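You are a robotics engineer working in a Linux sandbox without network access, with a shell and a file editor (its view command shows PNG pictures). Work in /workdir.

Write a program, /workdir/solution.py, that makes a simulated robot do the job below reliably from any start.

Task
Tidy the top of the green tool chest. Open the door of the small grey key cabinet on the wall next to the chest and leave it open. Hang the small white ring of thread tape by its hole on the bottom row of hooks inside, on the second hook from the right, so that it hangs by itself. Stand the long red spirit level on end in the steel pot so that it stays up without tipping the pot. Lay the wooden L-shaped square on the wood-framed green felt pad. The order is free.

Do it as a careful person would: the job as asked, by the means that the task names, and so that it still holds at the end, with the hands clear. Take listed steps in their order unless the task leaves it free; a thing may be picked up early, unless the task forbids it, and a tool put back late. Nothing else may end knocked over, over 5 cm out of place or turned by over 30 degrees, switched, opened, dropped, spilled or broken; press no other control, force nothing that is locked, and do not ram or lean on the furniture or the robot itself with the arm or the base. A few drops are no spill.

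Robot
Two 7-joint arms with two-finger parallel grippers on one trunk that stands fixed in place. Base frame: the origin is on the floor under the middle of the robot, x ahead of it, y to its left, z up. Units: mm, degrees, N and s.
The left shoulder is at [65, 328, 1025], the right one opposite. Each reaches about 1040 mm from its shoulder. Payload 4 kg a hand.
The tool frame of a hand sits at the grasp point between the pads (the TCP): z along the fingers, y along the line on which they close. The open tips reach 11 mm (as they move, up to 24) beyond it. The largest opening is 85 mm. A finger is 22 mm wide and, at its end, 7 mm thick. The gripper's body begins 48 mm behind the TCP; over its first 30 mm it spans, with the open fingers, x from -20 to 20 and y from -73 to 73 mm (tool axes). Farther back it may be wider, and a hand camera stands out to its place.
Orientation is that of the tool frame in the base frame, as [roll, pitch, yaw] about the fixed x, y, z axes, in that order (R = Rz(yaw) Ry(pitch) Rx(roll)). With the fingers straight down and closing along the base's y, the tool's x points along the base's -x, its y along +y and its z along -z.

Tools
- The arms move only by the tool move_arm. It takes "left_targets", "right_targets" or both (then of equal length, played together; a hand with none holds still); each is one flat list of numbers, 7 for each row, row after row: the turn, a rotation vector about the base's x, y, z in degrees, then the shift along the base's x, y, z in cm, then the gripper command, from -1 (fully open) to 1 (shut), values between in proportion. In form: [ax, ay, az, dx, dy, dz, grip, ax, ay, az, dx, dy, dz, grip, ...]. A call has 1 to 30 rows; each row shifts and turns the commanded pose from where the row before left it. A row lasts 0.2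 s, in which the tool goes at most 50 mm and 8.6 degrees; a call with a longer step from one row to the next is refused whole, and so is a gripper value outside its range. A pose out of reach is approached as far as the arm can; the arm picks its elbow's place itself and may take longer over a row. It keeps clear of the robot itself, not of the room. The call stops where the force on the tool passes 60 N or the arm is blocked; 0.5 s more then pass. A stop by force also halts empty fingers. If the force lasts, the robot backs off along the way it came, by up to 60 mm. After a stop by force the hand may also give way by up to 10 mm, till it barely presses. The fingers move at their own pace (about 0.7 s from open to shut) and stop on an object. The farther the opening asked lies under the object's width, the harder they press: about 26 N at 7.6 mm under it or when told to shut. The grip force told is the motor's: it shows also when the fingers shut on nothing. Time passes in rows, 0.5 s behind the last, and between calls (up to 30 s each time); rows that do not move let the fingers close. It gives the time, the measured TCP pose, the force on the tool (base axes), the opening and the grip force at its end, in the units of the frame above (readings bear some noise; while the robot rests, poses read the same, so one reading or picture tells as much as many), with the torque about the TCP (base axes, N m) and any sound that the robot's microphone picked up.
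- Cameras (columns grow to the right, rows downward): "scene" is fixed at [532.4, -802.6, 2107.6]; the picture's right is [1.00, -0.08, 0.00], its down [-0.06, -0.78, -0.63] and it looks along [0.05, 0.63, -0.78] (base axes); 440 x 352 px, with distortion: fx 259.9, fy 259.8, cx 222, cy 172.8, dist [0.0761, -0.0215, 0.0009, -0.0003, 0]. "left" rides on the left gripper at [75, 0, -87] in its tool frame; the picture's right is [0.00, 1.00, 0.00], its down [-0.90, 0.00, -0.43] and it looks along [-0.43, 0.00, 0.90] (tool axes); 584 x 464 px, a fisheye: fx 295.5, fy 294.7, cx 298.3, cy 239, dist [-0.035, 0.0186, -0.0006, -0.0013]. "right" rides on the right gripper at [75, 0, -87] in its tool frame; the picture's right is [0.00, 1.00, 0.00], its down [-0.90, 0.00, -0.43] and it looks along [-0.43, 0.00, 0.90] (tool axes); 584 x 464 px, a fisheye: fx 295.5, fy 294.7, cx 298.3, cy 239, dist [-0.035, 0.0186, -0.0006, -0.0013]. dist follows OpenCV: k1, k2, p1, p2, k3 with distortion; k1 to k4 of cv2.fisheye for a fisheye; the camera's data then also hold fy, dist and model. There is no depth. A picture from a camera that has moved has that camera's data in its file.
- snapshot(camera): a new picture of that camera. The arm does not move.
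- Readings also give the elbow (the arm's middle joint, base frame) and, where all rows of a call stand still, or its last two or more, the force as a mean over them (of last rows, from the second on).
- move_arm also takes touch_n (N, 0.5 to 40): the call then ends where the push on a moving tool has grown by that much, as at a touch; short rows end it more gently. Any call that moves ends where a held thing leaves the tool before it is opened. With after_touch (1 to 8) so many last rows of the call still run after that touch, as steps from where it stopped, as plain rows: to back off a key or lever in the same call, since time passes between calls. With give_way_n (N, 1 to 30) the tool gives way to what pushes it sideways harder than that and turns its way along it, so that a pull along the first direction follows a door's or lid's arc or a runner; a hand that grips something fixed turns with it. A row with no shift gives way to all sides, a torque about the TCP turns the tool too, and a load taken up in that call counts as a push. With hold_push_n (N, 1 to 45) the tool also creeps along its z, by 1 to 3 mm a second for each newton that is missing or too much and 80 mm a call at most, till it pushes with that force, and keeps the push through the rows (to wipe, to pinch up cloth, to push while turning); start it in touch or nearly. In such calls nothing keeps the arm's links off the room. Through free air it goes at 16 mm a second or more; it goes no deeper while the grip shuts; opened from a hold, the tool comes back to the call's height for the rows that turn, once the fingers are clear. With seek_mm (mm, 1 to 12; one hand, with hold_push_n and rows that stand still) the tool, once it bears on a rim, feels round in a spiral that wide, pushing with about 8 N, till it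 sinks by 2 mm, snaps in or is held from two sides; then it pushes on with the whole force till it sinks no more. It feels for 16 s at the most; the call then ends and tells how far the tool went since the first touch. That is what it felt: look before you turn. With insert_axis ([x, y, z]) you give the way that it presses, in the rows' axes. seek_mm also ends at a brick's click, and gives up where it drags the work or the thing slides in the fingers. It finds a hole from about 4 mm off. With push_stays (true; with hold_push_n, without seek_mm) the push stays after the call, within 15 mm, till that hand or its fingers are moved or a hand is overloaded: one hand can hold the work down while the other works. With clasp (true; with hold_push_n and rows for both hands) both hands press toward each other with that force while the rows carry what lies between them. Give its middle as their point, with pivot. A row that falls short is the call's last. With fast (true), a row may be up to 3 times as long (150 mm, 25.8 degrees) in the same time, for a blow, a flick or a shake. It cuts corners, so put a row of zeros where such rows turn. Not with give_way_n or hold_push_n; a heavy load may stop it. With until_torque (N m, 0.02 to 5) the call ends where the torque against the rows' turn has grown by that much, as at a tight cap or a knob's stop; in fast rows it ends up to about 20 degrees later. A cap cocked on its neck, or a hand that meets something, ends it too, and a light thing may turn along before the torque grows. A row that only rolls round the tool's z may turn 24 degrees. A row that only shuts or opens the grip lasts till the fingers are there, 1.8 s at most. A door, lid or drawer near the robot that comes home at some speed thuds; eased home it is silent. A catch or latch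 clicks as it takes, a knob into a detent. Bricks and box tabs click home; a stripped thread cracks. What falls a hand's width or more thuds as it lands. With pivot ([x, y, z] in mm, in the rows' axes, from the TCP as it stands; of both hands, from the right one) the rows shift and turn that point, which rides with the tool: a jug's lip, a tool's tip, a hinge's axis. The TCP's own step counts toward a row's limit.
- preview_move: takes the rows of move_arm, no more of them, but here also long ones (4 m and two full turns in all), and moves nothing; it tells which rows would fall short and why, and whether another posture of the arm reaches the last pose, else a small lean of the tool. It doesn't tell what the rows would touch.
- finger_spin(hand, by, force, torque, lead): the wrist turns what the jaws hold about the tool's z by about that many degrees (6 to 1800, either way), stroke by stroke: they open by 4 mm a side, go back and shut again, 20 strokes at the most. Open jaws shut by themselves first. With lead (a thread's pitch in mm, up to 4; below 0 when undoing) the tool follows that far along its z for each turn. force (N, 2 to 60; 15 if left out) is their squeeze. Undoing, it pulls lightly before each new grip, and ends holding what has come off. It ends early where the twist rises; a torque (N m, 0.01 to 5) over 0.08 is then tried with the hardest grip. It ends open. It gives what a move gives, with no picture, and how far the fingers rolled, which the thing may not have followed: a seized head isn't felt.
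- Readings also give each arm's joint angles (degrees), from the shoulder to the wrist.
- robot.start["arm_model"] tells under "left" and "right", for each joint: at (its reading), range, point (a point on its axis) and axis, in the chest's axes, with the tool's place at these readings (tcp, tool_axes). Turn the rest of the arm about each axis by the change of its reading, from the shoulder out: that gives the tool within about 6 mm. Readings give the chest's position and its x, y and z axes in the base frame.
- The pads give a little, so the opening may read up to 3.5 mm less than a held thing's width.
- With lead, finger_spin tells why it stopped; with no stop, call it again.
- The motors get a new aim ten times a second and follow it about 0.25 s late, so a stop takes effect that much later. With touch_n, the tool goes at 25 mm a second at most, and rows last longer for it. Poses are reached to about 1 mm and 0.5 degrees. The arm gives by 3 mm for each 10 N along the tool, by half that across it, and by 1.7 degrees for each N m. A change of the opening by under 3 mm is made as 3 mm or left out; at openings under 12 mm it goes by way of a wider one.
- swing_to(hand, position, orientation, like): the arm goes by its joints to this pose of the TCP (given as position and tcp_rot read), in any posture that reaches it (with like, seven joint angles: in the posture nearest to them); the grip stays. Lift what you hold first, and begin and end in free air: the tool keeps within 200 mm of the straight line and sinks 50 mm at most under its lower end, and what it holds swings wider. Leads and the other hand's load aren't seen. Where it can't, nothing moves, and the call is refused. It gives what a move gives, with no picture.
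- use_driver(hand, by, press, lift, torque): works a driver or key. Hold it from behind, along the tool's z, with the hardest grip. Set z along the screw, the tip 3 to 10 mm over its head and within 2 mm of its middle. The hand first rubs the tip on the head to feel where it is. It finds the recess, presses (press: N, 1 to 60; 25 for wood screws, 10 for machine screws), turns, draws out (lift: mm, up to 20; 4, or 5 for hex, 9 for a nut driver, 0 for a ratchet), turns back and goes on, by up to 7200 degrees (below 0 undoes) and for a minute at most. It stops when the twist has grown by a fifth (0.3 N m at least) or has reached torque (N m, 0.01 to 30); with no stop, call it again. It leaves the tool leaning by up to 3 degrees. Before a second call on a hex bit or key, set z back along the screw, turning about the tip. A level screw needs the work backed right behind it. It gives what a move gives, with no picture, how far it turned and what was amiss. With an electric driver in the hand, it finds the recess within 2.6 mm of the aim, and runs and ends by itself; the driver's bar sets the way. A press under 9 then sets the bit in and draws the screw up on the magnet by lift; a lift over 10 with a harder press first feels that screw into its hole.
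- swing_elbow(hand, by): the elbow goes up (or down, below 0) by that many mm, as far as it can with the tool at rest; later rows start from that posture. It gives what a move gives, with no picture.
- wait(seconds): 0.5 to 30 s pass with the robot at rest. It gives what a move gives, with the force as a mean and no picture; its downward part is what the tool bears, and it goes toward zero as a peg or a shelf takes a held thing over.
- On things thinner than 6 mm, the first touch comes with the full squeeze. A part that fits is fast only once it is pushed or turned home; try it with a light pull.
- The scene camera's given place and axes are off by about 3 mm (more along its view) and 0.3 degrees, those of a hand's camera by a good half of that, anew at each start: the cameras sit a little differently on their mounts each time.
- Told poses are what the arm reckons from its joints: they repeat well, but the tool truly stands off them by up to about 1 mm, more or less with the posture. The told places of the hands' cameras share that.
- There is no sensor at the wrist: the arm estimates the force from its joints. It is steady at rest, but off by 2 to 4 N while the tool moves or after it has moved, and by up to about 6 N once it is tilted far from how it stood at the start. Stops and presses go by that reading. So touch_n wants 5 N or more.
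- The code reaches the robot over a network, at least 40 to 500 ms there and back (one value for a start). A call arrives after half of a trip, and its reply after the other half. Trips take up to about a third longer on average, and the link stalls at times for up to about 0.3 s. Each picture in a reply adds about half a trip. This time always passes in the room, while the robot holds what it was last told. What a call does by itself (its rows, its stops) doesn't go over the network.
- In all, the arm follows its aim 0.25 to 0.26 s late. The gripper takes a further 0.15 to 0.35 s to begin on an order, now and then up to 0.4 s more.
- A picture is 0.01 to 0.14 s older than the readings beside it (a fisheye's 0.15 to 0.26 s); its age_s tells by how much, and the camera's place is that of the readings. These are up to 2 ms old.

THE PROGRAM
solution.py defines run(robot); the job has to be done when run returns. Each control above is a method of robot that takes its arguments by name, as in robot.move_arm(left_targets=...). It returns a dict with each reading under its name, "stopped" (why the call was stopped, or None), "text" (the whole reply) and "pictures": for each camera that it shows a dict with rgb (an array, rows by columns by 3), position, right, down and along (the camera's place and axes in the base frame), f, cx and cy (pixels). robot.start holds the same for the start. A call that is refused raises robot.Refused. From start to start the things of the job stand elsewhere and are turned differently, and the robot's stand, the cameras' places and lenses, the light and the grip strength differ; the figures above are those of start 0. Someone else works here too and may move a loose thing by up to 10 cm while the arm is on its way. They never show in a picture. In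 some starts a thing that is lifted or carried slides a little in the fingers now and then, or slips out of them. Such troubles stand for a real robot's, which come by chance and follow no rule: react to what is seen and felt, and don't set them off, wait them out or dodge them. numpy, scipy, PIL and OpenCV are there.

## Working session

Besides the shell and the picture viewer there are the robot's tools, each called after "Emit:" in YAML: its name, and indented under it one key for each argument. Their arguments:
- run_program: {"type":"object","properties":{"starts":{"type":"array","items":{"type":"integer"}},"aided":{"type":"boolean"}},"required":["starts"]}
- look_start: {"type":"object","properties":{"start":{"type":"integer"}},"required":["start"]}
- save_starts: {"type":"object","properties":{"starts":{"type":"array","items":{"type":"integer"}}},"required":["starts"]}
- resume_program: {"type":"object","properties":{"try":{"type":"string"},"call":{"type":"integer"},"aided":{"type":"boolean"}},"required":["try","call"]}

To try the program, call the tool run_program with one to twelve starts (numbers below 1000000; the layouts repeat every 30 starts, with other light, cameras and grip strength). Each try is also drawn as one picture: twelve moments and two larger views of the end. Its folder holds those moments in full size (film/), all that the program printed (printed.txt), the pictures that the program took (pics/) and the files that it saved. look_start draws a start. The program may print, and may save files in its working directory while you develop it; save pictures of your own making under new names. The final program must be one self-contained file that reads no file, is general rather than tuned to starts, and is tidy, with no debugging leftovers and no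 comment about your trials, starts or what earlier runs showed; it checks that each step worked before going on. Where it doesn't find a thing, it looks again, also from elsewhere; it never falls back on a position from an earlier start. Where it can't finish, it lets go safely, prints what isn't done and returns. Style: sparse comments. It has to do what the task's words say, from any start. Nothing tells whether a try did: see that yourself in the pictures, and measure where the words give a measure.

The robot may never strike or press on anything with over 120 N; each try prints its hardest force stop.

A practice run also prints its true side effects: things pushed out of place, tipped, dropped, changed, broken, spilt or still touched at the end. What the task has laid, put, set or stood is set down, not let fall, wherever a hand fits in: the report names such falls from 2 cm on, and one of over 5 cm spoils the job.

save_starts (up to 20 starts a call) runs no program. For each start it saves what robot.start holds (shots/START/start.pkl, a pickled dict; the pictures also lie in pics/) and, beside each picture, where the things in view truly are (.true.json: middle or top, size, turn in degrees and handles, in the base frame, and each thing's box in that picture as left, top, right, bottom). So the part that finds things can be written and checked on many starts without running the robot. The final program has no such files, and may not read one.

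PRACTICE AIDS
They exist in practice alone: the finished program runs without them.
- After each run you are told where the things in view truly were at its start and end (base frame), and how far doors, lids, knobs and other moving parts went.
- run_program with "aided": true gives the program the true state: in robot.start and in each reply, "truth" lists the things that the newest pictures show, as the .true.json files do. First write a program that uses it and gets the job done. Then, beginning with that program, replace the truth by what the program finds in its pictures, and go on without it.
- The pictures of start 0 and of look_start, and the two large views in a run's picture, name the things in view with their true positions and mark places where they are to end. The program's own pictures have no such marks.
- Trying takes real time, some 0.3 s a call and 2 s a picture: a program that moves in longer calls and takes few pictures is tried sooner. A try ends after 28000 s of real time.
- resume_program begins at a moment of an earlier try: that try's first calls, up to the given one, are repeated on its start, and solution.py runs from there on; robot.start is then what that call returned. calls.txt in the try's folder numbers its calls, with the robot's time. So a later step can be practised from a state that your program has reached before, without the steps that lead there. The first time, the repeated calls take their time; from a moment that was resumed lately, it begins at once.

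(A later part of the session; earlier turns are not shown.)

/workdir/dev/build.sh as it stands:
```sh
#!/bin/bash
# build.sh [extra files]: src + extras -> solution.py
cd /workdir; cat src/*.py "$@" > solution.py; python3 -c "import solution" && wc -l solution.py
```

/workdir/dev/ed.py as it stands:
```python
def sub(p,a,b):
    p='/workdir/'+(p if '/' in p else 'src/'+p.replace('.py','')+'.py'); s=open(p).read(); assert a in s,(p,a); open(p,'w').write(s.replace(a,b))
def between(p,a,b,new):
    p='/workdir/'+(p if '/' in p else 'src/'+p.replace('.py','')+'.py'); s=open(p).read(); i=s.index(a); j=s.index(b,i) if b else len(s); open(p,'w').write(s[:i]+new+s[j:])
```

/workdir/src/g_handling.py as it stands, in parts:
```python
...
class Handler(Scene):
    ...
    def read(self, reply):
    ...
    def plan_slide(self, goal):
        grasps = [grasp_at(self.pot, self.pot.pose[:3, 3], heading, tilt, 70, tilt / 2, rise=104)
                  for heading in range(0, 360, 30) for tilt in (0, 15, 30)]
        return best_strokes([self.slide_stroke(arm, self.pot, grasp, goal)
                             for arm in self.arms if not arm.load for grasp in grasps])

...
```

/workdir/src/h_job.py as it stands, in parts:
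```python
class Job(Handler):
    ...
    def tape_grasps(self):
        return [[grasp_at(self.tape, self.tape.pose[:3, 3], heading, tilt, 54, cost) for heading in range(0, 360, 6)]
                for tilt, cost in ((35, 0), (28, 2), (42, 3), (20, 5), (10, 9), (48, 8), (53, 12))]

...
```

```bash
cd /workdir && export OMP_NUM_THREADS=1 OPENBLAS_NUM_THREADS=1 && python3 - <<'E'
exec(open('dev/ed.py').read())
sub('h_job','(48, 8), (53, 12))','(48, 8), (53, 12), (58, 20))')
sub('g_handling','for tilt in (0, 15, 30)]','for tilt in (0, 15, 30, 45)]')
E
dev/build.sh dev/log.py; (python3 dev/mock.py 26 2 -m 1 > /tmp/a.txt &  python3 dev/mock.py 26 14 -m 2 > /tmp/b.txt; wait); cut -c1-330 /tmp/a.txt /tmp/b.txt
```

```text
1935 solution.py
26 hang_tape: the tape has to be taken another way
The job is done.
     Pl look:r30 look:r12 Pr pull:l55 look:l15 POT38 seiz:l51 tape[t58 l0] seiz:l29 ASIDE set_:l41 tape[t35 l0] seiz:l8 carr:l31 square[t55 l0] Pl seiz:r52 carr:r105 hy69 level[t14 l0] seiz:r11 carr:r16 stan:l30 tw1111 | calls 97 sim 191 cpu 59
2 The job is done.
     Pl look:r30 look:r12 Pr pull:l56 look:l15 POT120 seiz:l47 tape[t48 l0] seiz:l21 carr:l36 POT105 seiz:l48 square[t55 l0] Pl seiz:r41 carr:r34 hy60 level[t14 l6] seiz:r25 carr:r14 stan:l31 tw1111 | calls 94 sim 198 cpu 62
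26 The job is done.
     Pl look:r30 look:r12 Pr pull:l55 look:l15 tape[t35 l0] seiz:l25 carr:l31 POT38 seiz:l47 square[t45 l0] Pl seiz:r64 carr:r31 hy53 level[t14 l6] seiz:r26 carr:r22 stan:l31 tw1111 | calls 87 sim 186 cpu 67
14 The job is done.
     Pl look:r30 look:r14 Pr pull:l75 look:l14 tape[t48 l0] seiz:l23 carr:l36 square[t55 l0] Pl seiz:r49 carr:r25 hy59 level[t14 l0] seiz:r17 carr:r16 stan:l30 tw1111 | calls 74 sim 158 cpu 40
```

Emit:
run_program:
  starts: [32,56,33,34,38,49]
  aided: true

```text
start 32: the program ran to its end; ended at 386 s after 161 calls; force stops 0; side effects: none; picture: runs/029_start32/film.png
truly, at the start (base frame, mm): key cabinet door middle [791.0, 337.0, 1480.0], turned to 0.0 degrees (shut 0.0, open 105.0); thread tape middle [863.0, 0.0, 968.0], turned 45.0 degrees; spirit level middle [718.0, -286.0, 986.0], turned 45.0 degrees; stick pot middle [788.0, -79.0, 1025.0], turned -64.0 degrees; clamping square middle [668.0, -177.0, 969.0], turned 159.0 degrees; felted display panel middle [1001.0, -137.0, 969.0], turned -134.0 degrees; top left locker door middle [196.0, -550.0, 1357.0], turned to 0.0 degrees (shut 0.0, open 105.0)
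truly, at the end (base frame, mm): key cabinet door middle [564.0, 341.0, 1480.0], turned to 98.1 degrees (shut 0.0, open 105.0); thread tape middle [860.0, 332.0, 1372.0], turned 136.0 degrees; bottom fourth key hook top [862.0, 335.0, 1378.0], turned -45.0 degrees; spirit level middle [787.0, -79.0, 1189.0], turned 178.0 degrees; stick pot middle [787.0, -80.0, 1025.0], turned -59.0 degrees; clamping square middle [996.0, -142.0, 987.0], turned -145.0 degrees; felted display panel middle [1001.0, -137.0, 969.0], turned -135.0 degrees; top tool cabinet drawer middle [729.0, -163.0, 872.0], slid to 0.0 (shut 0.0, open 375.0); hammer middle [799.0, -417.0, 976.0], turned 45.0 degrees; second tool cabinet drawer middle [729.0, -163.0, 779.0], slid to 0.0 (shut 0.0, open 375.0)
truly, parts that move: key cabinet door turns from 0 (shut) to 105 (open) degrees: 0 at the start, 0 to 98.2 on the way, 98.1 at the end; top left locker door turns from 0 (shut) to 105 (open) degrees: 0 at the start, 0 to 0 on the way, 0 at the end; first aid cabinet door turns from 0 (shut) to 105 (open) degrees: 0 at the start, 0 to 0 on the way, 0 at the end; top tool cabinet drawer slides from 0 (shut) to 375 (open) mm: 0 at the start, 0 to 0 on the way, 0 at the end; second tool cabinet drawer slides from 0 (shut) to 375 (open) mm: 0 at the start, 0 to 0 on the way, 0 at the end
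lay_square: the right arm did not get where it was sent (stopped in row 4 (right hand): the force on the tool changed by as much as was asked; the commanded pose now lies on the row's line, as far along as the tool got)
lay_square: the square has moved
lay_square: the square slipped out of the fingers
The job is done.

start 56: the program ran to its end; ended at 426 s after 164 calls; force stops 0; side effects: none; picture: runs/029_start56/film.png
truly, at the start (base frame, mm): key cabinet door middle [791.0, 337.0, 1480.0], turned to 0.0 degrees (shut 0.0, open 105.0); thread tape middle [863.0, 0.0, 968.0], turned 45.0 degrees; spirit level middle [718.0, -286.0, 986.0], turned 45.0 degrees; stick pot middle [809.0, -78.0, 1025.0], turned -8.0 degrees; clamping square middle [637.0, -190.0, 969.0], turned 99.0 degrees; felted display panel middle [981.0, -223.0, 969.0], turned 143.0 degrees; top left locker door middle [196.0, -550.0, 1357.0], turned to 0.0 degrees (shut 0.0, open 105.0)
truly, at the end (base frame, mm): key cabinet door middle [564.0, 342.0, 1480.0], turned to 98.1 degrees (shut 0.0, open 105.0); thread tape middle [859.0, 332.0, 1372.0], turned 133.0 degrees; bottom fourth key hook top [862.0, 335.0, 1378.0], turned -45.0 degrees; spirit level middle [841.0, -60.0, 1189.0], turned -40.0 degrees; stick pot middle [840.0, -60.0, 1025.0], turned -8.0 degrees; clamping square middle [975.0, -223.0, 987.0], turned 63.0 degrees; felted display panel middle [981.0, -223.0, 969.0], turned 143.0 degrees; top tool cabinet drawer middle [729.0, -163.0, 872.0], slid to 0.0 (shut 0.0, open 375.0); hammer middle [799.0, -417.0, 976.0], turned 45.0 degrees; second tool cabinet drawer middle [729.0, -163.0, 779.0], slid to 0.0 (shut 0.0, open 375.0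)
truly, parts that move: key cabinet door turns from 0 (shut) to 105 (open) degrees: 0 at the start, 0 to 98.1 on the way, 98.1 at the end; top left locker door turns from 0 (shut) to 105 (open) degrees: 0 at the start, 0 to 0 on the way, 0 at the end; first aid cabinet door turns from 0 (shut) to 105 (open) degrees: 0 at the start, 0 to 0 on the way, 0 at the end; top tool cabinet drawer slides from 0 (shut) to 375 (open) mm: 0 at the start, 0 to 0 on the way, 0 at the end; second tool cabinet drawer slides from 0 (shut) to 375 (open) mm: 0 at the start, 0 to 0 on the way, 0 at the end; third tool cabinet drawer slides from 0 (shut) to 375 (open) mm: 0 at the start, 0 to 0 on the way, 0 at the end; fourth tool cabinet drawer slides from 0 (shut) to 375 (open) mm: 0 at the start, 0 to 0 on the way, 0 at the end
hang_tape: the tape has moved
The job is done.

start 33: the program ran to its end; ended at 396 s after 168 calls; force stops 0; side effects: none; picture: runs/029_start33/film.png
truly, at the start (base frame, mm): key cabinet door middle [791.0, 196.0, 1480.0], turned to 0.0 degrees (shut 0.0, open 105.0); thread tape middle [863.0, -141.0, 968.0], turned 45.0 degrees; spirit level middle [718.0, -428.0, 986.0], turned 45.0 degrees; stick pot middle [770.0, -185.0, 1025.0], turned -130.0 degrees; clamping square middle [685.0, -279.0, 969.0], turned -56.0 degrees; felted display panel middle [1013.0, -263.0, 969.0], turned -37.0 degrees; first aid cabinet door middle [416.0, 486.0, 1480.0], turned to 0.0 degrees (shut 0.0, open 105.0); top tool cabinet drawer middle [729.0, -305.0, 872.0], slid to 0.0 (shut 0.0, open 375.0)
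truly, at the end (base frame, mm): key cabinet door middle [562.0, 203.0, 1480.0], turned to 99.5 degrees (shut 0.0, open 105.0); thread tape middle [857.0, 191.0, 1373.0], turned 121.0 degrees; bottom fourth key hook top [862.0, 193.0, 1378.0], turned -45.0 degrees; spirit level middle [771.0, -196.0, 1189.0], turned 119.0 degrees; stick pot middle [771.0, -196.0, 1025.0], turned -129.0 degrees; clamping square middle [1032.0, -236.0, 987.0], turned 8.0 degrees; felted display panel middle [1013.0, -263.0, 969.0], turned -37.0 degrees; top tool cabinet drawer middle [729.0, -305.0, 872.0], slid to 0.0 (shut 0.0, open 375.0); hammer middle [799.0, -559.0, 976.0], turned 45.0 degrees; second tool cabinet drawer middle [729.0, -305.0, 779.0], slid to 0.0 (shut 0.0, open 375.0)
truly, parts that move: key cabinet door turns from 0 (shut) to 105 (open) degrees: 0 at the start, 0 to 99.5 on the way, 99.5 at the end; first aid cabinet door turns from 0 (shut) to 105 (open) degrees: 0 at the start, 0 to 0 on the way, 0 at the end; top tool cabinet drawer slides from 0 (shut) to 375 (open) mm: 0 at the start, 0 to 0 on the way, 0 at the end; top left locker door turns from 0 (shut) to 105 (open) degrees: 0 at the start, 0 to 0 on the way, 0 at the end; second tool cabinet drawer slides from 0 (shut) to 375 (open) mm: 0 at the start, 0 to 0 on the way, 0 at the end; third tool cabinet drawer slides from 0 (shut) to 375 (open) mm: 0 at the start, 0 to 0 on the way, 0 at the end; fourth tool cabinet drawer slides from 0 (shut) to 375 (open) mm: 0 at the start, 0 to 0 on the way, 0 at the end
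The job is done.

start 34: the program ran to its end; ended at 316 s after 141 calls; force stops 0; side effects: none; picture: runs/029_start34/film.png
truly, at the start (base frame, mm): key cabinet door middle [898.0, -321.0, 1480.0], turned to 0.0 degrees (shut 0.0, open 105.0); thread tape middle [710.0, -610.0, 968.0], turned 0.0 degrees; spirit level middle [405.0, -710.0, 986.0], turned 0.0 degrees; stick pot middle [606.0, -560.0, 1025.0], turned 47.0 degrees; clamping square middle [299.0, -590.0, 969.0], turned 179.0 degrees; felted display panel middle [730.0, -740.0, 969.0], turned 0.0 degrees; top tool cabinet drawer middle [500.0, -631.0, 872.0], slid to 0.0 (shut 0.0, open 375.0); back room door middle [508.0, 747.0, 1028.0], turned to 93.0 degrees (shut 0.0, open 100.0)
truly, at the end (base frame, mm): key cabinet door middle [740.0, -183.0, 1480.0], turned to 88.4 degrees (shut 0.0, open 105.0); thread tape middle [943.0, -374.0, 1372.0], turned 48.0 degrees; bottom fourth key hook top [946.0, -372.0, 1378.0], turned -90.0 degrees; spirit level middle [570.0, -560.0, 1189.0], turned -60.0 degrees; stick pot middle [570.0, -560.0, 1025.0], turned 46.0 degrees; clamping square middle [730.0, -771.0, 987.0], turned -135.0 degrees; felted display panel middle [730.0, -740.0, 969.0], turned 0.0 degrees; top tool cabinet drawer middle [500.0, -631.0, 872.0], slid to 0.0 (shut 0.0, open 375.0); hammer middle [370.0, -860.0, 976.0], turned 0.0 degrees; second tool cabinet drawer middle [500.0, -631.0, 779.0], slid to 0.0 (shut 0.0, open 375.0)
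truly, parts that move: key cabinet door turns from 0 (shut) to 105 (open) degrees: 0 at the start, 0 to 88.5 on the way, 88.4 at the end; top tool cabinet drawer slides from 0 (shut) to 375 (open) mm: 0 at the start, 0 to 0 on the way, 0 at the end; back room door turns from 0 (shut) to 100 (open) degrees: 93 at the start, 93 to 93 on the way, 93 at the end; first aid cabinet door turns from 0 (shut) to 105 (open) degrees: 0 at the start, 0 to 0 on the way, 0 at the end; second tool cabinet drawer slides from 0 (shut) to 375 (open) mm: 0 at the start, 0 to 0 on the way, 0 at the end; third tool cabinet drawer slides from 0 (shut) to 375 (open) mm: 0 at the start, 0 to 0 on the way, 0 at the end; fourth tool cabinet drawer slides from 0 (shut) to 375 (open) mm: 0 at the start, 0 to 0 on the way, 0 at the end
The job is done.

start 38: the program ran to its end; ended at 436 s after 187 calls; force stops 0; side effects: none; picture: runs/029_start38/film.png
truly, at the start (base frame, mm): key cabinet door middle [791.0, 267.0, 1480.0], turned to 0.0 degrees (shut 0.0, open 105.0); thread tape middle [863.0, -71.0, 968.0], turned 45.0 degrees; spirit level middle [718.0, -357.0, 986.0], turned 45.0 degrees; stick pot middle [760.0, -93.0, 1025.0], turned -60.0 degrees; clamping square middle [612.0, -285.0, 969.0], turned 34.0 degrees; felted display panel middle [969.0, -148.0, 969.0], turned 45.0 degrees; top left locker door middle [196.0, -621.0, 1357.0], turned to 0.0 degrees (shut 0.0, open 105.0); first aid cabinet door middle [416.0, 557.0, 1480.0], turned to 0.0 degrees (shut 0.0, open 105.0)
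truly, at the end (base frame, mm): key cabinet door middle [563.0, 272.0, 1480.0], turned to 98.9 degrees (shut 0.0, open 105.0); thread tape middle [858.0, 262.0, 1373.0], turned 132.0 degrees; bottom fourth key hook top [862.0, 264.0, 1378.0], turned -45.0 degrees; spirit level middle [754.0, -102.0, 1189.0], turned -52.0 degrees; stick pot middle [754.0, -102.0, 1025.0], turned -55.0 degrees; clamping square middle [954.0, -130.0, 987.0], turned 106.0 degrees; felted display panel middle [969.0, -148.0, 969.0], turned 45.0 degrees; top tool cabinet drawer middle [729.0, -234.0, 872.0], slid to 0.0 (shut 0.0, open 375.0); hammer middle [799.0, -488.0, 976.0], turned 45.0 degrees; second tool cabinet drawer middle [729.0, -234.0, 779.0], slid to 0.0 (shut 0.0, open 375.0)
truly, parts that move: key cabinet door turns from 0 (shut) to 105 (open) degrees: 0 at the start, 0 to 98.9 on the way, 98.9 at the end; top left locker door turns from 0 (shut) to 105 (open) degrees: 0 at the start, 0 to 0 on the way, 0 at the end; first aid cabinet door turns from 0 (shut) to 105 (open) degrees: 0 at the start, 0 to 0 on the way, 0 at the end; top tool cabinet drawer slides from 0 (shut) to 375 (open) mm: 0 at the start, 0 to 0 on the way, 0 at the end; second tool cabinet drawer slides from 0 (shut) to 375 (open) mm: 0 at the start, 0 to 0 on the way, 0 at the end; third tool cabinet drawer slides from 0 (shut) to 375 (open) mm: 0 at the start, 0 to 0 on the way, 0 at the end; fourth tool cabinet drawer slides from 0 (shut) to 375 (open) mm: 0 at the start, 0 to 0 on the way, 0 at the end
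stand_level: the level has moved
The job is done.

start 49: the program ran to its end; ended at 343 s after 144 calls; force stops 0; side effects: none; picture: runs/029_start49/film.png
truly, at the start (base frame, mm): key cabinet door middle [421.0, 798.0, 1480.0], turned to 0.0 degrees (shut 0.0, open 105.0); thread tape middle [710.0, 610.0, 968.0], turned 90.0 degrees; spirit level middle [810.0, 305.0, 986.0], turned 90.0 degrees; stick pot middle [685.0, 397.0, 1025.0], turned -116.0 degrees; clamping square middle [693.0, 239.0, 969.0], turned 89.0 degrees; felted display panel middle [943.0, 618.0, 969.0], turned -77.0 degrees; top left locker door middle [628.0, -251.0, 1357.0], turned to 0.0 degrees (shut 0.0, open 105.0); top left locker thumb turn middle [619.0, -348.0, 1440.0], turned to 90.0 degrees (shut 0.0, open 90.0); top middle locker door middle [628.0, -551.0, 1357.0], turned to 0.0 degrees (shut 0.0, open 105.0); top tool cabinet drawer middle [731.0, 400.0, 872.0], slid to 0.0 (shut 0.0, open 375.0)
truly, at the end (base frame, mm): key cabinet door middle [258.0, 641.0, 1480.0], turned to 97.9 degrees (shut 0.0, open 105.0); thread tape middle [472.0, 842.0, 1373.0], turned 170.0 degrees; bottom fourth key hook top [472.0, 846.0, 1378.0], turned 0.0 degrees; spirit level middle [687.0, 399.0, 1189.0], turned -46.0 degrees; stick pot middle [687.0, 399.0, 1025.0], turned -109.0 degrees; clamping square middle [942.0, 618.0, 987.0], turned 103.0 degrees; felted display panel middle [943.0, 618.0, 969.0], turned -77.0 degrees; top tool cabinet drawer middle [731.0, 400.0, 872.0], slid to 0.0 (shut 0.0, open 375.0); hammer middle [960.0, 270.0, 976.0], turned 90.0 degrees; second tool cabinet drawer middle [731.0, 400.0, 779.0], slid to 0.0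 (shut 0.0, open 375.0)
truly, parts that move: key cabinet door turns from 0 (shut) to 105 (open) degrees: 0 at the start, 0 to 98 on the way, 97.9 at the end; top left locker door turns from 0 (shut) to 105 (open) degrees: 0 at the start, 0 to 0 on the way, 0 at the end; top left locker thumb turn turns from 0 (shut) to 90 (open) degrees: 90 at the start, 90 to 90 on the way, 90 at the end; top middle locker door turns from 0 (shut) to 105 (open) degrees: 0 at the start, 0 to 0 on the way, 0 at the end; top tool cabinet drawer slides from 0 (shut) to 375 (open) mm: 0 at the start, 0 to 0 on the way, 0 at the end; first aid cabinet door turns from 0 (shut) to 105 (open) degrees: 0 at the start, 0 to 0 on the way, 0 at the end; second tool cabinet drawer slides from 0 (shut) to 375 (open) mm: 0 at the start, 0 to 0 on the way, 0 at the end; third tool cabinet drawer slides from 0 (shut) to 375 (open) mm: 0 at the start, 0 to 0 on the way, 0 at the end
The job is done.
```

```bash
cd /workdir && grep -B8 -A3 "PRINT stand_level" runs/029_start38/log.txt | grep -v " sw " | sed 's/  */ /g' | cut -c1-150; echo; grep "TRUE level" runs/029_start38/log.txt | head -4; echo; grep -v " sw " runs/029_start32/log.txt | grep -B10 -A12 "did not get" | sed 's/  */ /g' | cut -c1-160
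```

```text
[429.2 c177] mv r seat_level<stand_level 30 [ 0.4 0.3 -32.3] p [ 752.3 -103.4 1197.8] F [0. 4.1 1.7] o 22.1 stopped in row 21 (right hand): the force 
[431.3 c178] mv r grip<release 3 [0. 0. 0.] p [ 752.2 -103. 1197.6] F [0.5 4.4 3.7] o 85.1 
[434.7 c179] mv r release<stand_level 10 [-80.7 -70.4 -25.9] p [ 671.7 -173.2 1171.2] F [-0.2 4.9 4.5] o 85.1 
[435.9 c181] PIC 181 left picture<stand_level
[435.9 c181] TRUE level [ 754. -102. 1189.] -52.0 90
[435.9 c181] fit LEVEL sighting<update 0.95 94 d [-2.6 2.5 -5.2] [ 0.1 -0.4 -12. ]
[435.9 c181] fit LEVEL sighting<update 0.95 94 d [-2.6 2.5 -5.2] [ 4.2 2.2 -12.1]
[435.9 c181] fit LEVEL sighting<update 0.95 94 d [-2.8 2.5 -5.3] [ -3.9 -3. -12. ]
[435.9 c181] PRINT stand_level: the level has moved
[435.9 c181] PRINT The job is done.
[435.9 c181] cpu 97.761179243

[ 15.1 c6]     TRUE level [ 718. -357.  986.] 45.0 0
[435.9 c181]     TRUE level [ 754. -102. 1189.] -52.0 90

[169.7 c60] PIC 60 left picture<hang_tape
[169.7 c60] TRUE tape [ 860. 332. 1372.] 136.0 84
[169.7 c60] fit TAPE shows_tape_hung<hang_tape 1.00 76 d [-0.9 -2.3 0.6] [-2.7 2.7 3.3]
[178.8 c61] mv r grip<seize 3 [0. 0. 0.] p [ 197.7 -282.3 1890.5] F [ 2.3 -1.7 3.4] o 62.3 
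[178.8 c61] PLAN seize<take right 50 [ 611.9 -105.4 1055.9] [180. -45. -20.9] tilt 45 lean 0
[189.4 c66] PIC 66 right picture<seize
[189.4 c66] fit PAD sighting<update 1.00 56 d [-1.8 3.4 0. ] [0. 0. 0.5]
[190.7 c67] mv r seize<take 1 [-0.9 -0.4 0.3] p [ 610.9 -105.4 1056.7] F [1. 0.9 0.7] o 62.3 
[194.4 c68] mv r seize<take 4 [ 27.2 -10.9 -70.1] p [ 634.4 -115.1 998.7] F [1.9 0.7 1.3] o 62.3 stopped in row 4 (right hand): the force on the tool changed by
[196.2 c69] mv r or_back_to<__exit__ 6 [-23.1 9. 57.2] p [ 610. -105.1 1055.3] F [ 1.1 -0.6 -1. ] o 62.3 
[196.2 c69] PRINT lay_square: the right arm did not get where it was sent (stopped in row 4 (right hand): the force on the tool changed by as much as was asked;
[196.2 c69] PLAN seize<take right 32 [ 611.3 -106.1 1055.9] [-180. -45. -20.8] tilt 45 lean 0
[207.1 c72] PIC 72 right picture<seize
[207.1 c72] TRUE square [ 656. -206. 969.] 160.0 0
[207.1 c72] fit SQUARE sighting<update 0.37 49 d [-5. -9.4 0. ] [0. 0. 0.7]
[207.1 c72] search square [ 655.9 -204.6 968.8] [ -0. -0. 160.]
[207.1 c72] PRINT lay_square: the square has moved
[207.1 c72] PLAN seize<take right 22 [ 598.2 -135.7 1055.9] [180. -45. -20.] tilt 45 lean 0
[218.5 c75] PIC 75 right picture<seize
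[219.8 c76] mv r seize<take 1 [0.4 0.6 0.3] p [ 598.2 -134.8 1056.9] F [ 0.8 0.1 -0.1] o 62.3 
[223.4 c77] mv r seize<take 4 [ 27.6 -10.3 -70.3] p [ 626. -144.9 985.6] F [1.5 1.6 2.8] o 62.3 
[224.6 c79] PIC 79 right picture<seize
[226.8 c80] mv r grip<seize 3 [0. 0. 0.] p [ 625.9 -144.9 985.9] F [1.4 1.6 2.7] o 29.9 
```

Emit:
run_program:
  starts: [53,54,55,57,58,59]
  aided: true

```text
start 53: the program ran to its end; ended at 415 s after 176 calls; force stops 0; side effects: none; picture: runs/030_start53/film.png
truly, at the start (base frame, mm): key cabinet door middle [898.0, -321.0, 1480.0], turned to 0.0 degrees (shut 0.0, open 105.0); thread tape middle [710.0, -610.0, 968.0], turned 0.0 degrees; spirit level middle [405.0, -710.0, 986.0], turned 0.0 degrees; stick pot middle [633.0, -599.0, 1025.0], turned 91.0 degrees; clamping square middle [367.0, -603.0, 969.0], turned -22.0 degrees; felted display panel middle [730.0, -740.0, 969.0], turned 0.0 degrees; top tool cabinet drawer middle [500.0, -631.0, 872.0], slid to 0.0 (shut 0.0, open 375.0); back room door middle [508.0, 747.0, 1028.0], turned to 93.0 degrees (shut 0.0, open 100.0)
truly, at the end (base frame, mm): key cabinet door middle [740.0, -182.0, 1480.0], turned to 88.7 degrees (shut 0.0, open 105.0); thread tape middle [942.0, -371.0, 1373.0], turned 93.0 degrees; bottom fourth key hook top [946.0, -372.0, 1378.0], turned -90.0 degrees; spirit level middle [602.0, -617.0, 1189.0], turned 1.0 degrees; stick pot middle [602.0, -617.0, 1025.0], turned 91.0 degrees; clamping square middle [730.0, -716.0, 987.0], turned 60.0 degrees; felted display panel middle [730.0, -740.0, 969.0], turned 0.0 degrees; hammer middle [370.0, -860.0, 976.0], turned 0.0 degrees; top tool cabinet drawer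 middle [500.0, -631.0, 872.0], slid to 0.0 (shut 0.0, open 375.0); second tool cabinet drawer middle [500.0, -631.0, 779.0], slid to 0.0 (shut 0.0, open 375.0)
truly, parts that move: key cabinet door turns from 0 (shut) to 105 (open) degrees: 0 at the start, 0 to 88.7 on the way, 88.7 at the end; top tool cabinet drawer slides from 0 (shut) to 375 (open) mm: 0 at the start, 0 to 0 on the way, 0 at the end; back room door turns from 0 (shut) to 100 (open) degrees: 93 at the start, 93 to 93 on the way, 93 at the end; first aid cabinet door turns from 0 (shut) to 105 (open) degrees: 0 at the start, 0 to 0 on the way, 0 at the end; second tool cabinet drawer slides from 0 (shut) to 375 (open) mm: 0 at the start, 0 to 0 on the way, 0 at the end; third tool cabinet drawer slides from 0 (shut) to 375 (open) mm: 0 at the start, 0 to 0 on the way, 0 at the end; fourth tool cabinet drawer slides from 0 (shut) to 375 (open) mm: 0 at the start, 0 to 0 on the way, 0 at the end
lay_square: the square slipped out of the fingers
lay_square: the square does not show where it was
The job is done.

start 54: the program ran to its end; ended at 297 s after 125 calls; force stops 0; side effects: none; picture: runs/030_start54/film.png
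truly, at the start (base frame, mm): key cabinet door middle [791.0, 196.0, 1480.0], turned to 0.0 degrees (shut 0.0, open 105.0); thread tape middle [863.0, -141.0, 968.0], turned 45.0 degrees; spirit level middle [718.0, -428.0, 986.0], turned 45.0 degrees; stick pot middle [736.0, -315.0, 1025.0], turned 125.0 degrees; clamping square middle [563.0, -392.0, 969.0], turned 71.0 degrees; felted display panel middle [1017.0, -308.0, 969.0], turned -166.0 degrees; first aid cabinet door middle [416.0, 486.0, 1480.0], turned to 0.0 degrees (shut 0.0, open 105.0); top tool cabinet drawer middle [729.0, -305.0, 872.0], slid to 0.0 (shut 0.0, open 375.0)
truly, at the end (base frame, mm): key cabinet door middle [582.0, 182.0, 1480.0], turned to 88.4 degrees (shut 0.0, open 105.0); thread tape middle [859.0, 191.0, 1372.0], turned 136.0 degrees; bottom fourth key hook top [862.0, 193.0, 1378.0], turned -45.0 degrees; spirit level middle [735.0, -312.0, 1189.0], turned -162.0 degrees; stick pot middle [735.0, -313.0, 1025.0], turned 125.0 degrees; clamping square middle [991.0, -314.0, 987.0], turned 105.0 degrees; felted display panel middle [1017.0, -308.0, 969.0], turned -166.0 degrees; top tool cabinet drawer middle [729.0, -305.0, 872.0], slid to 0.0 (shut 0.0, open 375.0); hammer middle [799.0, -559.0, 976.0], turned 45.0 degrees; second tool cabinet drawer middle [729.0, -305.0, 779.0], slid to 0.0 (shut 0.0, open 375.0)
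truly, parts that move: key cabinet door turns from 0 (shut) to 105 (open) degrees: 0 at the start, 0 to 88.4 on the way, 88.4 at the end; first aid cabinet door turns from 0 (shut) to 105 (open) degrees: 0 at the start, 0 to 0 on the way, 0 at the end; top tool cabinet drawer slides from 0 (shut) to 375 (open) mm: 0 at the start, 0 to 0 on the way, 0 at the end; top left locker door turns from 0 (shut) to 105 (open) degrees: 0 at the start, 0 to 0 on the way, 0 at the end; second tool cabinet drawer slides from 0 (shut) to 375 (open) mm: 0 at the start, 0 to 0 on the way, 0 at the end; third tool cabinet drawer slides from 0 (shut) to 375 (open) mm: 0 at the start, 0 to 0 on the way, 0 at the end; fourth tool cabinet drawer slides from 0 (shut) to 375 (open) mm: 0 at the start, 0 to 0 on the way, 0 at the end
The job is done.

start 55: the program ran to its end; ended at 446 s after 180 calls; force stops 0; side effects: none; picture: runs/030_start55/film.png
truly, at the start (base frame, mm): key cabinet door middle [791.0, 267.0, 1480.0], turned to 0.0 degrees (shut 0.0, open 105.0); thread tape middle [863.0, -71.0, 968.0], turned 45.0 degrees; spirit level middle [718.0, -357.0, 986.0], turned 45.0 degrees; stick pot middle [792.0, -139.0, 1025.0], turned 125.0 degrees; clamping square middle [650.0, -223.0, 969.0], turned 114.0 degrees; felted display panel middle [969.0, -148.0, 969.0], turned 45.0 degrees; top left locker door middle [196.0, -621.0, 1357.0], turned to 0.0 degrees (shut 0.0, open 105.0); first aid cabinet door middle [416.0, 557.0, 1480.0], turned to 0.0 degrees (shut 0.0, open 105.0)
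truly, at the end (base frame, mm): key cabinet door middle [565.0, 270.0, 1480.0], turned to 97.6 degrees (shut 0.0, open 105.0); thread tape middle [859.0, 261.0, 1373.0], turned 132.0 degrees; bottom fourth key hook top [862.0, 264.0, 1378.0], turned -45.0 degrees; spirit level middle [812.0, -107.0, 1189.0], turned 8.0 degrees; stick pot middle [811.0, -107.0, 1025.0], turned 124.0 degrees; clamping square middle [952.0, -133.0, 987.0], turned 104.0 degrees; felted display panel middle [969.0, -148.0, 969.0], turned 45.0 degrees; top tool cabinet drawer middle [729.0, -234.0, 872.0], slid to 0.0 (shut 0.0, open 375.0); hammer middle [799.0, -488.0, 976.0], turned 45.0 degrees; second tool cabinet drawer middle [729.0, -234.0, 779.0], slid to 0.0 (shut 0.0, open 375.0)
truly, parts that move: key cabinet door turns from 0 (shut) to 105 (open) degrees: 0 at the start, 0 to 97.9 on the way, 97.6 at the end; top left locker door turns from 0 (shut) to 105 (open) degrees: 0 at the start, 0 to 0 on the way, 0 at the end; first aid cabinet door turns from 0 (shut) to 105 (open) degrees: 0 at the start, 0 to 0 on the way, 0 at the end; top tool cabinet drawer slides from 0 (shut) to 375 (open) mm: 0 at the start, 0 to 0 on the way, 0 at the end; second tool cabinet drawer slides from 0 (shut) to 375 (open) mm: 0 at the start, 0 to 0 on the way, 0 at the end; third tool cabinet drawer slides from 0 (shut) to 375 (open) mm: 0 at the start, 0 to 0 on the way, 0 at the end; fourth tool cabinet drawer slides from 0 (shut) to 375 (open) mm: 0 at the start, 0 to 0 on the way, 0 at the end
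The job is done.

start 57: the program ran to its end; ended at 478 s after 212 calls; force stops 0; side effects: none; picture: runs/030_start57/film.png
truly, at the start (base frame, mm): key cabinet door middle [848.0, -371.0, 1480.0], turned to 0.0 degrees (shut 0.0, open 105.0); thread tape middle [660.0, -660.0, 968.0], turned 0.0 degrees; spirit level middle [355.0, -760.0, 986.0], turned 0.0 degrees; stick pot middle [396.0, -629.0, 1025.0], turned 1.0 degrees; clamping square middle [252.0, -623.0, 969.0], turned -88.0 degrees; felted display panel middle [680.0, -790.0, 969.0], turned 0.0 degrees; back room door middle [458.0, 697.0, 1028.0], turned to 93.0 degrees (shut 0.0, open 100.0); top tool cabinet drawer middle [450.0, -681.0, 872.0], slid to 0.0 (shut 0.0, open 375.0)
truly, at the end (base frame, mm): key cabinet door middle [691.0, -205.0, 1480.0], turned to 99.0 degrees (shut 0.0, open 105.0); thread tape middle [893.0, -422.0, 1373.0], turned 87.0 degrees; bottom fourth key hook top [896.0, -422.0, 1378.0], turned -90.0 degrees; spirit level middle [398.0, -631.0, 1189.0], turned -26.0 degrees; stick pot middle [398.0, -631.0, 1025.0], turned 1.0 degrees; clamping square middle [681.0, -792.0, 987.0], turned -90.0 degrees; felted display panel middle [680.0, -790.0, 969.0], turned 0.0 degrees; first aid cabinet door middle [788.0, 99.0, 1480.0], turned to 0.0 degrees (shut 0.0, open 105.0); top tool cabinet drawer middle [450.0, -681.0, 872.0], slid to 0.0 (shut 0.0, open 375.0); hammer middle [320.0, -910.0, 976.0], turned 0.0 degrees; second tool cabinet drawer middle [450.0, -681.0, 779.0], slid to 0.0 (shut 0.0, open 375.0)
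truly, parts that move: key cabinet door turns from 0 (shut) to 105 (open) degrees: 0 at the start, 0 to 99 on the way, 99 at the end; back room door turns from 0 (shut) to 100 (open) degrees: 93 at the start, 93 to 93 on the way, 93 at the end; top tool cabinet drawer slides from 0 (shut) to 375 (open) mm: 0 at the start, 0 to 0 on the way, 0 at the end; first aid cabinet door turns from 0 (shut) to 105 (open) degrees: 0 at the start, 0 to 0 on the way, 0 at the end; second tool cabinet drawer slides from 0 (shut) to 375 (open) mm: 0 at the start, 0 to 0 on the way, 0 at the end; third tool cabinet drawer slides from 0 (shut) to 375 (open) mm: 0 at the start, 0 to 0 on the way, 0 at the end; fourth tool cabinet drawer slides from 0 (shut) to 375 (open) mm: 0 at the start, 0 to 0 on the way, 0 at the end
lay_square: the fingers missed the square
lay_square: the fingers missed the square
lay_square: the fingers missed the square
lay_square: the fingers missed the square
lay_square: the fingers missed the square
lay_square: the fingers missed the square
lay_square: the fingers missed the square
lay_square: the fingers missed the square
The job is done.

start 58: the program ran to its end; ended at 415 s after 159 calls; force stops 0; side effects: none; picture: runs/030_start58/film.png
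truly, at the start (base frame, mm): key cabinet door middle [791.0, 196.0, 1480.0], turned to 0.0 degrees (shut 0.0, open 105.0); thread tape middle [863.0, -141.0, 968.0], turned 45.0 degrees; spirit level middle [718.0, -428.0, 986.0], turned 45.0 degrees; stick pot middle [749.0, -207.0, 1025.0], turned -69.0 degrees; clamping square middle [609.0, -364.0, 969.0], turned 152.0 degrees; felted display panel middle [1018.0, -282.0, 969.0], turned -53.0 degrees; first aid cabinet door middle [416.0, 486.0, 1480.0], turned to 0.0 degrees (shut 0.0, open 105.0); top tool cabinet drawer middle [729.0, -305.0, 872.0], slid to 0.0 (shut 0.0, open 375.0)
truly, at the end (base frame, mm): key cabinet door middle [562.0, 203.0, 1480.0], turned to 99.4 degrees (shut 0.0, open 105.0); thread tape middle [859.0, 190.0, 1373.0], turned 125.0 degrees; bottom fourth key hook top [862.0, 193.0, 1378.0], turned -45.0 degrees; spirit level middle [718.0, -230.0, 1189.0], turned -1.0 degrees; stick pot middle [718.0, -230.0, 1025.0], turned -69.0 degrees; clamping square middle [1000.0, -296.0, 987.0], turned -174.0 degrees; felted display panel middle [1018.0, -282.0, 969.0], turned -53.0 degrees; top tool cabinet drawer middle [729.0, -305.0, 872.0], slid to 0.0 (shut 0.0, open 375.0); hammer middle [799.0, -559.0, 976.0], turned 45.0 degrees; second tool cabinet drawer middle [729.0, -305.0, 779.0], slid to 0.0 (shut 0.0, open 375.0)
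truly, parts that move: key cabinet door turns from 0 (shut) to 105 (open) degrees: 0 at the start, 0 to 99.4 on the way, 99.4 at the end; first aid cabinet door turns from 0 (shut) to 105 (open) degrees: 0 at the start, 0 to 0 on the way, 0 at the end; top tool cabinet drawer slides from 0 (shut) to 375 (open) mm: 0 at the start, 0 to 0 on the way, 0 at the end; top left locker door turns from 0 (shut) to 105 (open) degrees: 0 at the start, 0 to 0 on the way, 0 at the end; second tool cabinet drawer slides from 0 (shut) to 375 (open) mm: 0 at the start, 0 to 0 on the way, 0 at the end; third tool cabinet drawer slides from 0 (shut) to 375 (open) mm: 0 at the start, 0 to 0 on the way, 0 at the end; fourth tool cabinet drawer slides from 0 (shut) to 375 (open) mm: 0 at the start, 0 to 0 on the way, 0 at the end
hang_tape: the right arm did not get where it was sent (stopped in row 13 (right hand): the force on the tool changed by as much as was asked; the commanded pose now lies on the row's line, as far along as the tool got)
The job is done.

start 59: the program ran to its end; ended at 370 s after 163 calls; force stops 0; side effects: none; picture: runs/030_start59/film.png
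truly, at the start (base frame, mm): key cabinet door middle [756.0, 302.0, 1480.0], turned to 0.0 degrees (shut 0.0, open 105.0); thread tape middle [827.0, -35.0, 968.0], turned 45.0 degrees; spirit level middle [682.0, -322.0, 986.0], turned 45.0 degrees; stick pot middle [763.0, -127.0, 1025.0], turned -93.0 degrees; clamping square middle [621.0, -214.0, 969.0], turned 162.0 degrees; felted display panel middle [950.0, -221.0, 969.0], turned -49.0 degrees; top left locker door middle [161.0, -586.0, 1357.0], turned to 0.0 degrees (shut 0.0, open 105.0); top tool cabinet drawer middle [694.0, -199.0, 872.0], slid to 0.0 (shut 0.0, open 375.0); first aid cabinet door middle [381.0, 592.0, 1480.0], turned to 0.0 degrees (shut 0.0, open 105.0)
truly, at the end (base frame, mm): key cabinet door middle [529.0, 306.0, 1480.0], turned to 98.1 degrees (shut 0.0, open 105.0); thread tape middle [824.0, 297.0, 1373.0], turned 133.0 degrees; bottom fourth key hook top [826.0, 299.0, 1378.0], turned -45.0 degrees; spirit level middle [760.0, -124.0, 1189.0], turned 146.0 degrees; stick pot middle [761.0, -125.0, 1025.0], turned -99.0 degrees; clamping square middle [949.0, -222.0, 987.0], turned -140.0 degrees; felted display panel middle [950.0, -221.0, 969.0], turned -49.0 degrees; hammer middle [764.0, -453.0, 976.0], turned 45.0 degrees; top tool cabinet drawer middle [694.0, -199.0, 872.0], slid to 0.0 (shut 0.0, open 375.0); second tool cabinet drawer middle [694.0, -199.0, 779.0], slid to 0.0 (shut 0.0, open 375.0)
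truly, parts that move: key cabinet door turns from 0 (shut) to 105 (open) degrees: 0 at the start, 0 to 98.1 on the way, 98.1 at the end; top left locker door turns from 0 (shut) to 105 (open) degrees: 0 at the start, 0 to 0 on the way, 0 at the end; top tool cabinet drawer slides from 0 (shut) to 375 (open) mm: 0 at the start, 0 to 0 on the way, 0 at the end; first aid cabinet door turns from 0 (shut) to 105 (open) degrees: 0 at the start, 0 to 0 on the way, 0 at the end; top middle locker door turns from 0 (shut) to 105 (open) degrees: 0 at the start, 0 to 0 on the way, 0 at the end; second tool cabinet drawer slides from 0 (shut) to 375 (open) mm: 0 at the start, 0 to 0 on the way, 0 at the end; third tool cabinet drawer slides from 0 (shut) to 375 (open) mm: 0 at the start, 0 to 0 on the way, 0 at the end; fourth tool cabinet drawer slides from 0 (shut) to 375 (open) mm: 0 at the start, 0 to 0 on the way, 0 at the end
The job is done.
```

```bash
cd /workdir && grep -v " sw " runs/030_start57/log.txt | awk '/hang_tape 1|shows_tape_hung/{f=1} f' | grep -v "or_back\|seize<take 1 " | sed 's/  */ /g' | cut -c1-150 | head -75
```

```text
[137.1 c54] fit TAPE shows_tape_hung<hang_tape 1.00 76 d [-2.7 -0.1 0.6] [-0. 3.5 -2.7]
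[145.0 c55] mv r grip<seize 3 [0. 0. 0.] p [ 779.1 -425.9 1375.8] F [-0.4 -0.6 -1.4] o 62.9 
[145.0 c55] PLAN seize<take right 43 [ 234. -578.9 1059.4] [-180. -35. 1.6] tilt 35 lean 0
[152.2 c59] PIC 59 right picture<seize
[152.2 c59] fit LEVEL sighting<update 0.92 133 d [-2. 2.5 0. ] [ 0. 0. -0.1]
[152.2 c59] fit SQUARE sighting<update 0.88 76 d [1.8 2.7 0. ] [ 0. 0. -0.4]
[156.8 c61] mv r seize<take 3 [ 22.4 0.2 -71.1] p [ 259.1 -575.9 988.1] F [ 0.9 -1.9 1.6] o 62.9 
[157.9 c63] PIC 63 right picture<seize
[164.1 c64] mv r grip<seize 3 [0. 0. 0.] p [ 257.9 -569.7 988.7] F [-3.3 10.8 7.1] o 37.9 
[166.3 c65] mv r grip<seize 3 [0. 0. 0.] p [ 257.9 -569.6 988.7] F [ 0.5 -1.9 1.4] o 62.4 
[168.3 c66] PRINT lay_square: the fingers missed the square
[168.3 c66] PLAN seize<take right 32 [ 236.2 -576.8 1059.4] [-180. -35. 1.8] tilt 35 lean 0
[174.9 c69] PIC 69 right picture<seize
[174.9 c69] TRUE square [ 250. -618. 969.] -90.0 0
[174.9 c69] fit SQUARE sighting<update 0.93 82 d [-2.2 5.5 0. ] [ 0. 0. -1.9]
[179.6 c71] mv r seize<take 3 [ 22.9 -0.1 -71.4] p [ 258.4 -570.7 987.6] F [-0.3 0.2 1.7] o 62.4 
[180.7 c73] PIC 73 right picture<seize
[186.9 c74] mv r grip<seize 3 [0. 0. 0.] p [ 258.3 -569.2 988.2] F [0.3 1.8 2.2] o 37.7 
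[188.5 c75] mv r grip<seize 3 [0. 0. 0.] p [ 258.5 -570.7 988. ] F [-0.6 0.2 1.3] o 62.4 
[190.5 c76] PRINT lay_square: the fingers missed the square
[190.5 c76] PLAN seize<take right 30 [ 235.8 -571.2 1059.4] [180. -35. 0.1] tilt 35 lean 0
[196.9 c79] PIC 79 right picture<seize
[201.7 c81] mv r seize<take 4 [ 22.3 -0.5 -72.3] p [ 257.3 -570.6 987.7] F [-0.9 -0.8 1.1] o 62.4 
[202.8 c83] PIC 83 right picture<seize
[209.0 c84] mv r grip<seize 3 [0. 0. 0.] p [ 256.9 -569. 987.4] F [-4.1 1.4 3.7] o 37.7 
[211.0 c85] mv r grip<seize 3 [0. 0. 0.] p [ 256.9 -569. 987.4] F [-0.5 -1.6 2.2] o 62.4 
[213.0 c86] PRINT lay_square: the fingers missed the square
[213.0 c86] PLAN seize<take right 30 [ 235.3 -571.2 1059.4] [-180. -35. 0.1] tilt 35 lean 0
[219.3 c89] PIC 89 right picture<seize
[223.9 c91] mv r seize<take 4 [ 22.4 0.2 -71.8] p [ 257.4 -570.7 987.4] F [-0.6 -1.1 0.5] o 62.4 
[225.0 c93] PIC 93 right picture<seize
[231.2 c94] mv r grip<seize 3 [0. 0. 0.] p [ 257.2 -568.8 987.5] F [-0.9 2.6 1.4] o 37.7 
[233.4 c95] mv r grip<seize 3 [0. 0. 0.] p [ 257.2 -568.8 987.5] F [ 0.3 -1.1 0.2] o 62.4 
[235.4 c96] PRINT lay_square: the fingers missed the square
[235.4 c96] PLAN seize<take right 30 [ 235.6 -571.1 1059.4] [-180. -35. 0.1] tilt 35 lean 0
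[241.8 c99] PIC 99 right picture<seize
[246.5 c101] mv r seize<take 3 [ 21.6 0.1 -71.8] p [ 257.5 -570.8 987.3] F [ 0.9 -0.7 2.4] o 62.4 
[247.6 c103] PIC 103 right picture<seize
[253.8 c104] mv r grip<seize 3 [0. 0. 0.] p [ 257.4 -569. 987.7] F [-1.2 3. 2.3] o 37.7 
[255.6 c105] mv r grip<seize 3 [0. 0. 0.] p [ 257.5 -570.9 987.6] F [-0.9 0.9 1.3] o 62.4 
[257.7 c106] PRINT lay_square: the fingers missed the square
[257.7 c106] PLAN seize<take right 30 [ 235.5 -571.2 1059.4] [-180. -35. 0.2] tilt 35 lean 0
[263.8 c109] PIC 109 right picture<seize
[268.5 c111] mv r seize<take 4 [ 22.5 0.1 -71.8] p [ 257.8 -570.7 987.4] F [-0.1 -2. 1.2] o 62.4 
[269.6 c113] PIC 113 right picture<seize
[275.8 c114] mv r grip<seize 3 [0. 0. 0.] p [ 257.5 -568.6 987.8] F [-0.7 1.2 3.2] o 37.7 
[277.4 c115] mv r grip<seize 3 [0. 0. 0.] p [ 257.6 -571. 988. ] F [ 0.5 -1. 0.9] o 62.4 
[279.3 c116] PRINT lay_square: the fingers missed the square
[279.3 c116] PLAN seize<take right 30 [ 235.6 -571.2 1059.4] [-180. -35. 0.1] tilt 35 lean 0
[285.5 c119] PIC 119 right picture<seize
[290.2 c121] mv r seize<take 3 [ 22.4 0.3 -71.5] p [ 258.2 -570.3 988.3] F [-1.6 0.9 0.6] o 62.4 
[291.3 c123] PIC 123 right picture<seize
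[297.5 c124] mv r grip<seize 3 [0. 0. 0.] p [ 258.4 -569. 988.3] F [-0.7 3.6 0.8] o 37.7 
[299.1 c125] mv r grip<seize 3 [0. 0. 0.] p [ 258.4 -570.4 988.3] F [-0.9 0.5 1.2] o 62.4 
[301.1 c126] PRINT lay_square: the fingers missed the square
[301.1 c126] PLAN seize<take right 30 [ 235.8 -571.1 1059.4] [180. -35. 0.1] tilt 35 lean 0
[307.2 c129] PIC 129 right picture<seize
[311.9 c131] mv r seize<take 4 [ 23.3 -0. -71.7] p [ 258.2 -570.4 987.3] F [-1.1 1.4 0. ] o 62.4 
[313.0 c133] PIC 133 right picture<seize
[319.2 c134] mv r grip<seize 3 [0. 0. 0.] p [ 258. -569. 987.8] F [-1. 2.4 1.1] o 37.7 
[321.2 c135] mv r grip<seize 3 [0. 0. 0.] p [ 258.1 -570.7 987.9] F [-0.4 0.4 0.2] o 62.4 
[323.2 c136] PRINT lay_square: the fingers missed the square
[331.3 c137] mv r grip<seize 3 [0. 0. 0.] p [ 235.7 -570.4 1059.1] F [ 0.6 -0.4 1.1] o 54.5 
[331.3 c137] PLAN seize<take right 14 [ 341.8 -759.1 1062.8] [-180. -14. -0.1] tilt 14 lean 0
[336.4 c141] PIC 141 right picture<seize
[336.4 c141] fit SQUARE sighting<update 0.84 27 d [-7.3 0.7 0. ] [0. 0. 0.4]
[341.1 c143] mv r seize<take 3 [ 9.3 -0.1 -74.4] p [ 352.1 -757.4 988. ] F [-1.4 1.6 2.8] o 54.5 
[342.1 c145] PIC 145 right picture<seize
[344.1 c146] mv r grip<seize 3 [0. 0. 0.] p [ 351.9 -757.5 988.5] F [-0.8 1.3 3.6] o 22.0 
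[346.3 c147] mv r take<stand_level 8 [-9.1 -0.5 74.3] p [ 342.5 -758.1 1062.5] F [ 0. 1.5 -3.7] o 22.0 
[347.4 c149] PIC 149 right picture<take
[347.4 c149] TRUE held level in tool [ 2.3 -0.2 3.5] [ 346. -758. 1060.] 0.0 1
[347.4 c149] grip level [1.3 0. 3. ] [-90. -14. 0.]
[347.4 c149] PLAN carry<stand_level right 35 [ 396.5 -625.2 1353. ] [ 0. -76. 50.] 
[362.1 c153] PLAN stand_level<<module> left 36 [ 267.6 -520.3 1187.2] [-180. -74.4 -40. ] 
```

```bash
cd /workdir && grep -v " sw " runs/030_start58/log.txt | grep -B16 -A22 "did not get" | sed 's/  */ /g' | cut -c1-160
```

```text
[192.2 c61] TRUE held tape in tool [-6.9 -0.1 16.3] [ 841. -136. 1039.] 45.0 0
[192.2 c61] grip tape [-5.6 -0. 18.5] [-149.6 -18.3 -61.8]
[192.2 c61] PLAN carry<hang_tape right 31 [ 778.6 115.4 1374.8] [ -32.4 -50.3 -109.1] 
[204.8 c66] PIC 66 right picture<hang_tape
[204.8 c66] TRUE held tape in tool [-5.7 0.5 18.6] [ 793. 127. 1380.] 135.0 90
[204.8 c66] grip tape [-6.1 -0. 20.1] [-149.6 -18.3 -61.8]
[204.8 c66] fit HOOK_RAILS measure_hooks<hang_tape 0.69 262 d [-0.3 -3. 1.1] [0. 0. 0.2]
[204.8 c66] cabinet [ 682.5 298.2 1479.6] [-0. -0. 45.1]
[208.6 c67] mv r hang_tape<<module> 5 [44.1 40.6 0.9] p [ 823.4 155.3 1375.7] F [ 1.9 0.5 -0.2] o 52.4 
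[209.9 c69] PIC 69 right picture<hang_tape
[209.9 c69] TRUE held tape in tool [-5.1 -0.7 18.3] [ 837. 167. 1382.] 135.0 90
[209.9 c69] grip tape [-6.2 -0. 20.3] [-149.6 -18.3 -61.8]
[209.9 c69] fit HOOK_RAILS measure_hooks<hang_tape 0.71 283 d [ 0.3 -0.9 0.1] [0. 0. 0.2]
[209.9 c69] cabinet [ 682.9 297.3 1479.7] [-0. -0. 45.3]
[214.8 c70] mv r hang_tape<<module> 13 [24.2 25.3 -0.2] p [ 847.5 180.1 1376.2] F [ 1.5 -0.7 -1. ] o 52.4 stopped in row 13 (right hand): the force on the tool 
[218.2 c71] mv r or_back_to<__exit__ 9 [-68.9 -69.1 -0.7] p [ 777.8 111.9 1374.3] F [ 0.2 -0.7 -2.2] o 52.4 
[218.2 c71] PRINT hang_tape: the right arm did not get where it was sent (stopped in row 13 (right hand): the force on the tool changed by as much as was asked;
[218.2 c71] PLAN carry<hang_tape right 15 [ 778.6 111. 1375.5] [ -32.4 -50.3 -108.6] 
[221.1 c74] PIC 74 right picture<hang_tape
[221.1 c74] TRUE held tape in tool [-5.8 0. 18.2] [ 793. 123. 1381.] 136.0 90
[221.1 c74] grip tape [-6.3 -0. 20.5] [-149.6 -18.3 -61.8]
[221.1 c74] fit HOOK_RAILS measure_hooks<hang_tape 0.73 274 d [-0.2 0.1 0.2] [0. 0. 0.1]
[221.1 c74] cabinet [ 682.6 297.4 1479.9] [-0. -0. 45.4]
[224.4 c75] mv r hang_tape<<module> 6 [43.9 44.6 -0. ] p [ 822.3 155.8 1374.7] F [-0.9 -0.8 -1.7] o 52.4 
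[225.8 c77] PIC 77 right picture<hang_tape
[225.8 c77] TRUE held tape in tool [-5.7 -0.8 18.4] [ 836. 168. 1381.] 136.0 90
[225.8 c77] grip tape [-6.3 -0. 20.2] [-149.6 -18.3 -61.8]
[225.8 c77] fit HOOK_RAILS measure_hooks<hang_tape 0.74 299 d [-0.1 -0.5 -0.4] [0. 0. 0.]
[225.8 c77] cabinet [ 682.5 296.9 1479.6] [-0. -0. 45.5]
[231.1 c78] mv r hang_tape<<module> 13 [25.2 24.9 0.2] p [ 846.9 180.7 1375.4] F [ 0.4 -1.5 -0.8] o 52.4 
[233.2 c79] mv r hang_tape<<module> 6 [ 0.5 -0. -5.9] p [ 847.5 179.4 1370. ] F [-0.5 -2. -0.3] o 52.4 
[235.2 c80] mv r grip<release 3 [0. 0. 0.] p [ 847.5 180.3 1370.3] F [ 1.3 0.5 -1.4] o 66.0 
[238.0 c81] mv r release<hang_tape 9 [-68.7 -70.7 -0.3] p [ 778.6 108.8 1369.6] F [ 1.3 -0.8 -3.3] o 66.0 
[239.4 c83] PIC 83 right picture<hang_tape
[239.4 c83] TRUE tape [ 859. 190. 1373.] 125.0 80
[239.4 c83] fit TAPE shows_tape_hung<hang_tape 1.00 76 d [-3.2 -2.7 0.9] [-3.8 3.8 -0.9]
[248.9 c84] mv r grip<seize 3 [0. 0. 0.] p [ 778.7 109.1 1369.4] F [ 1.2 -0.7 -3.3] o 61.9 
[248.9 c84] PLAN seize<take right 41 [ 564.8 -286.7 1055.9] [180. -45. -28.7] tilt 45 lean 0
[257.4 c88] PIC 88 right picture<seize
```

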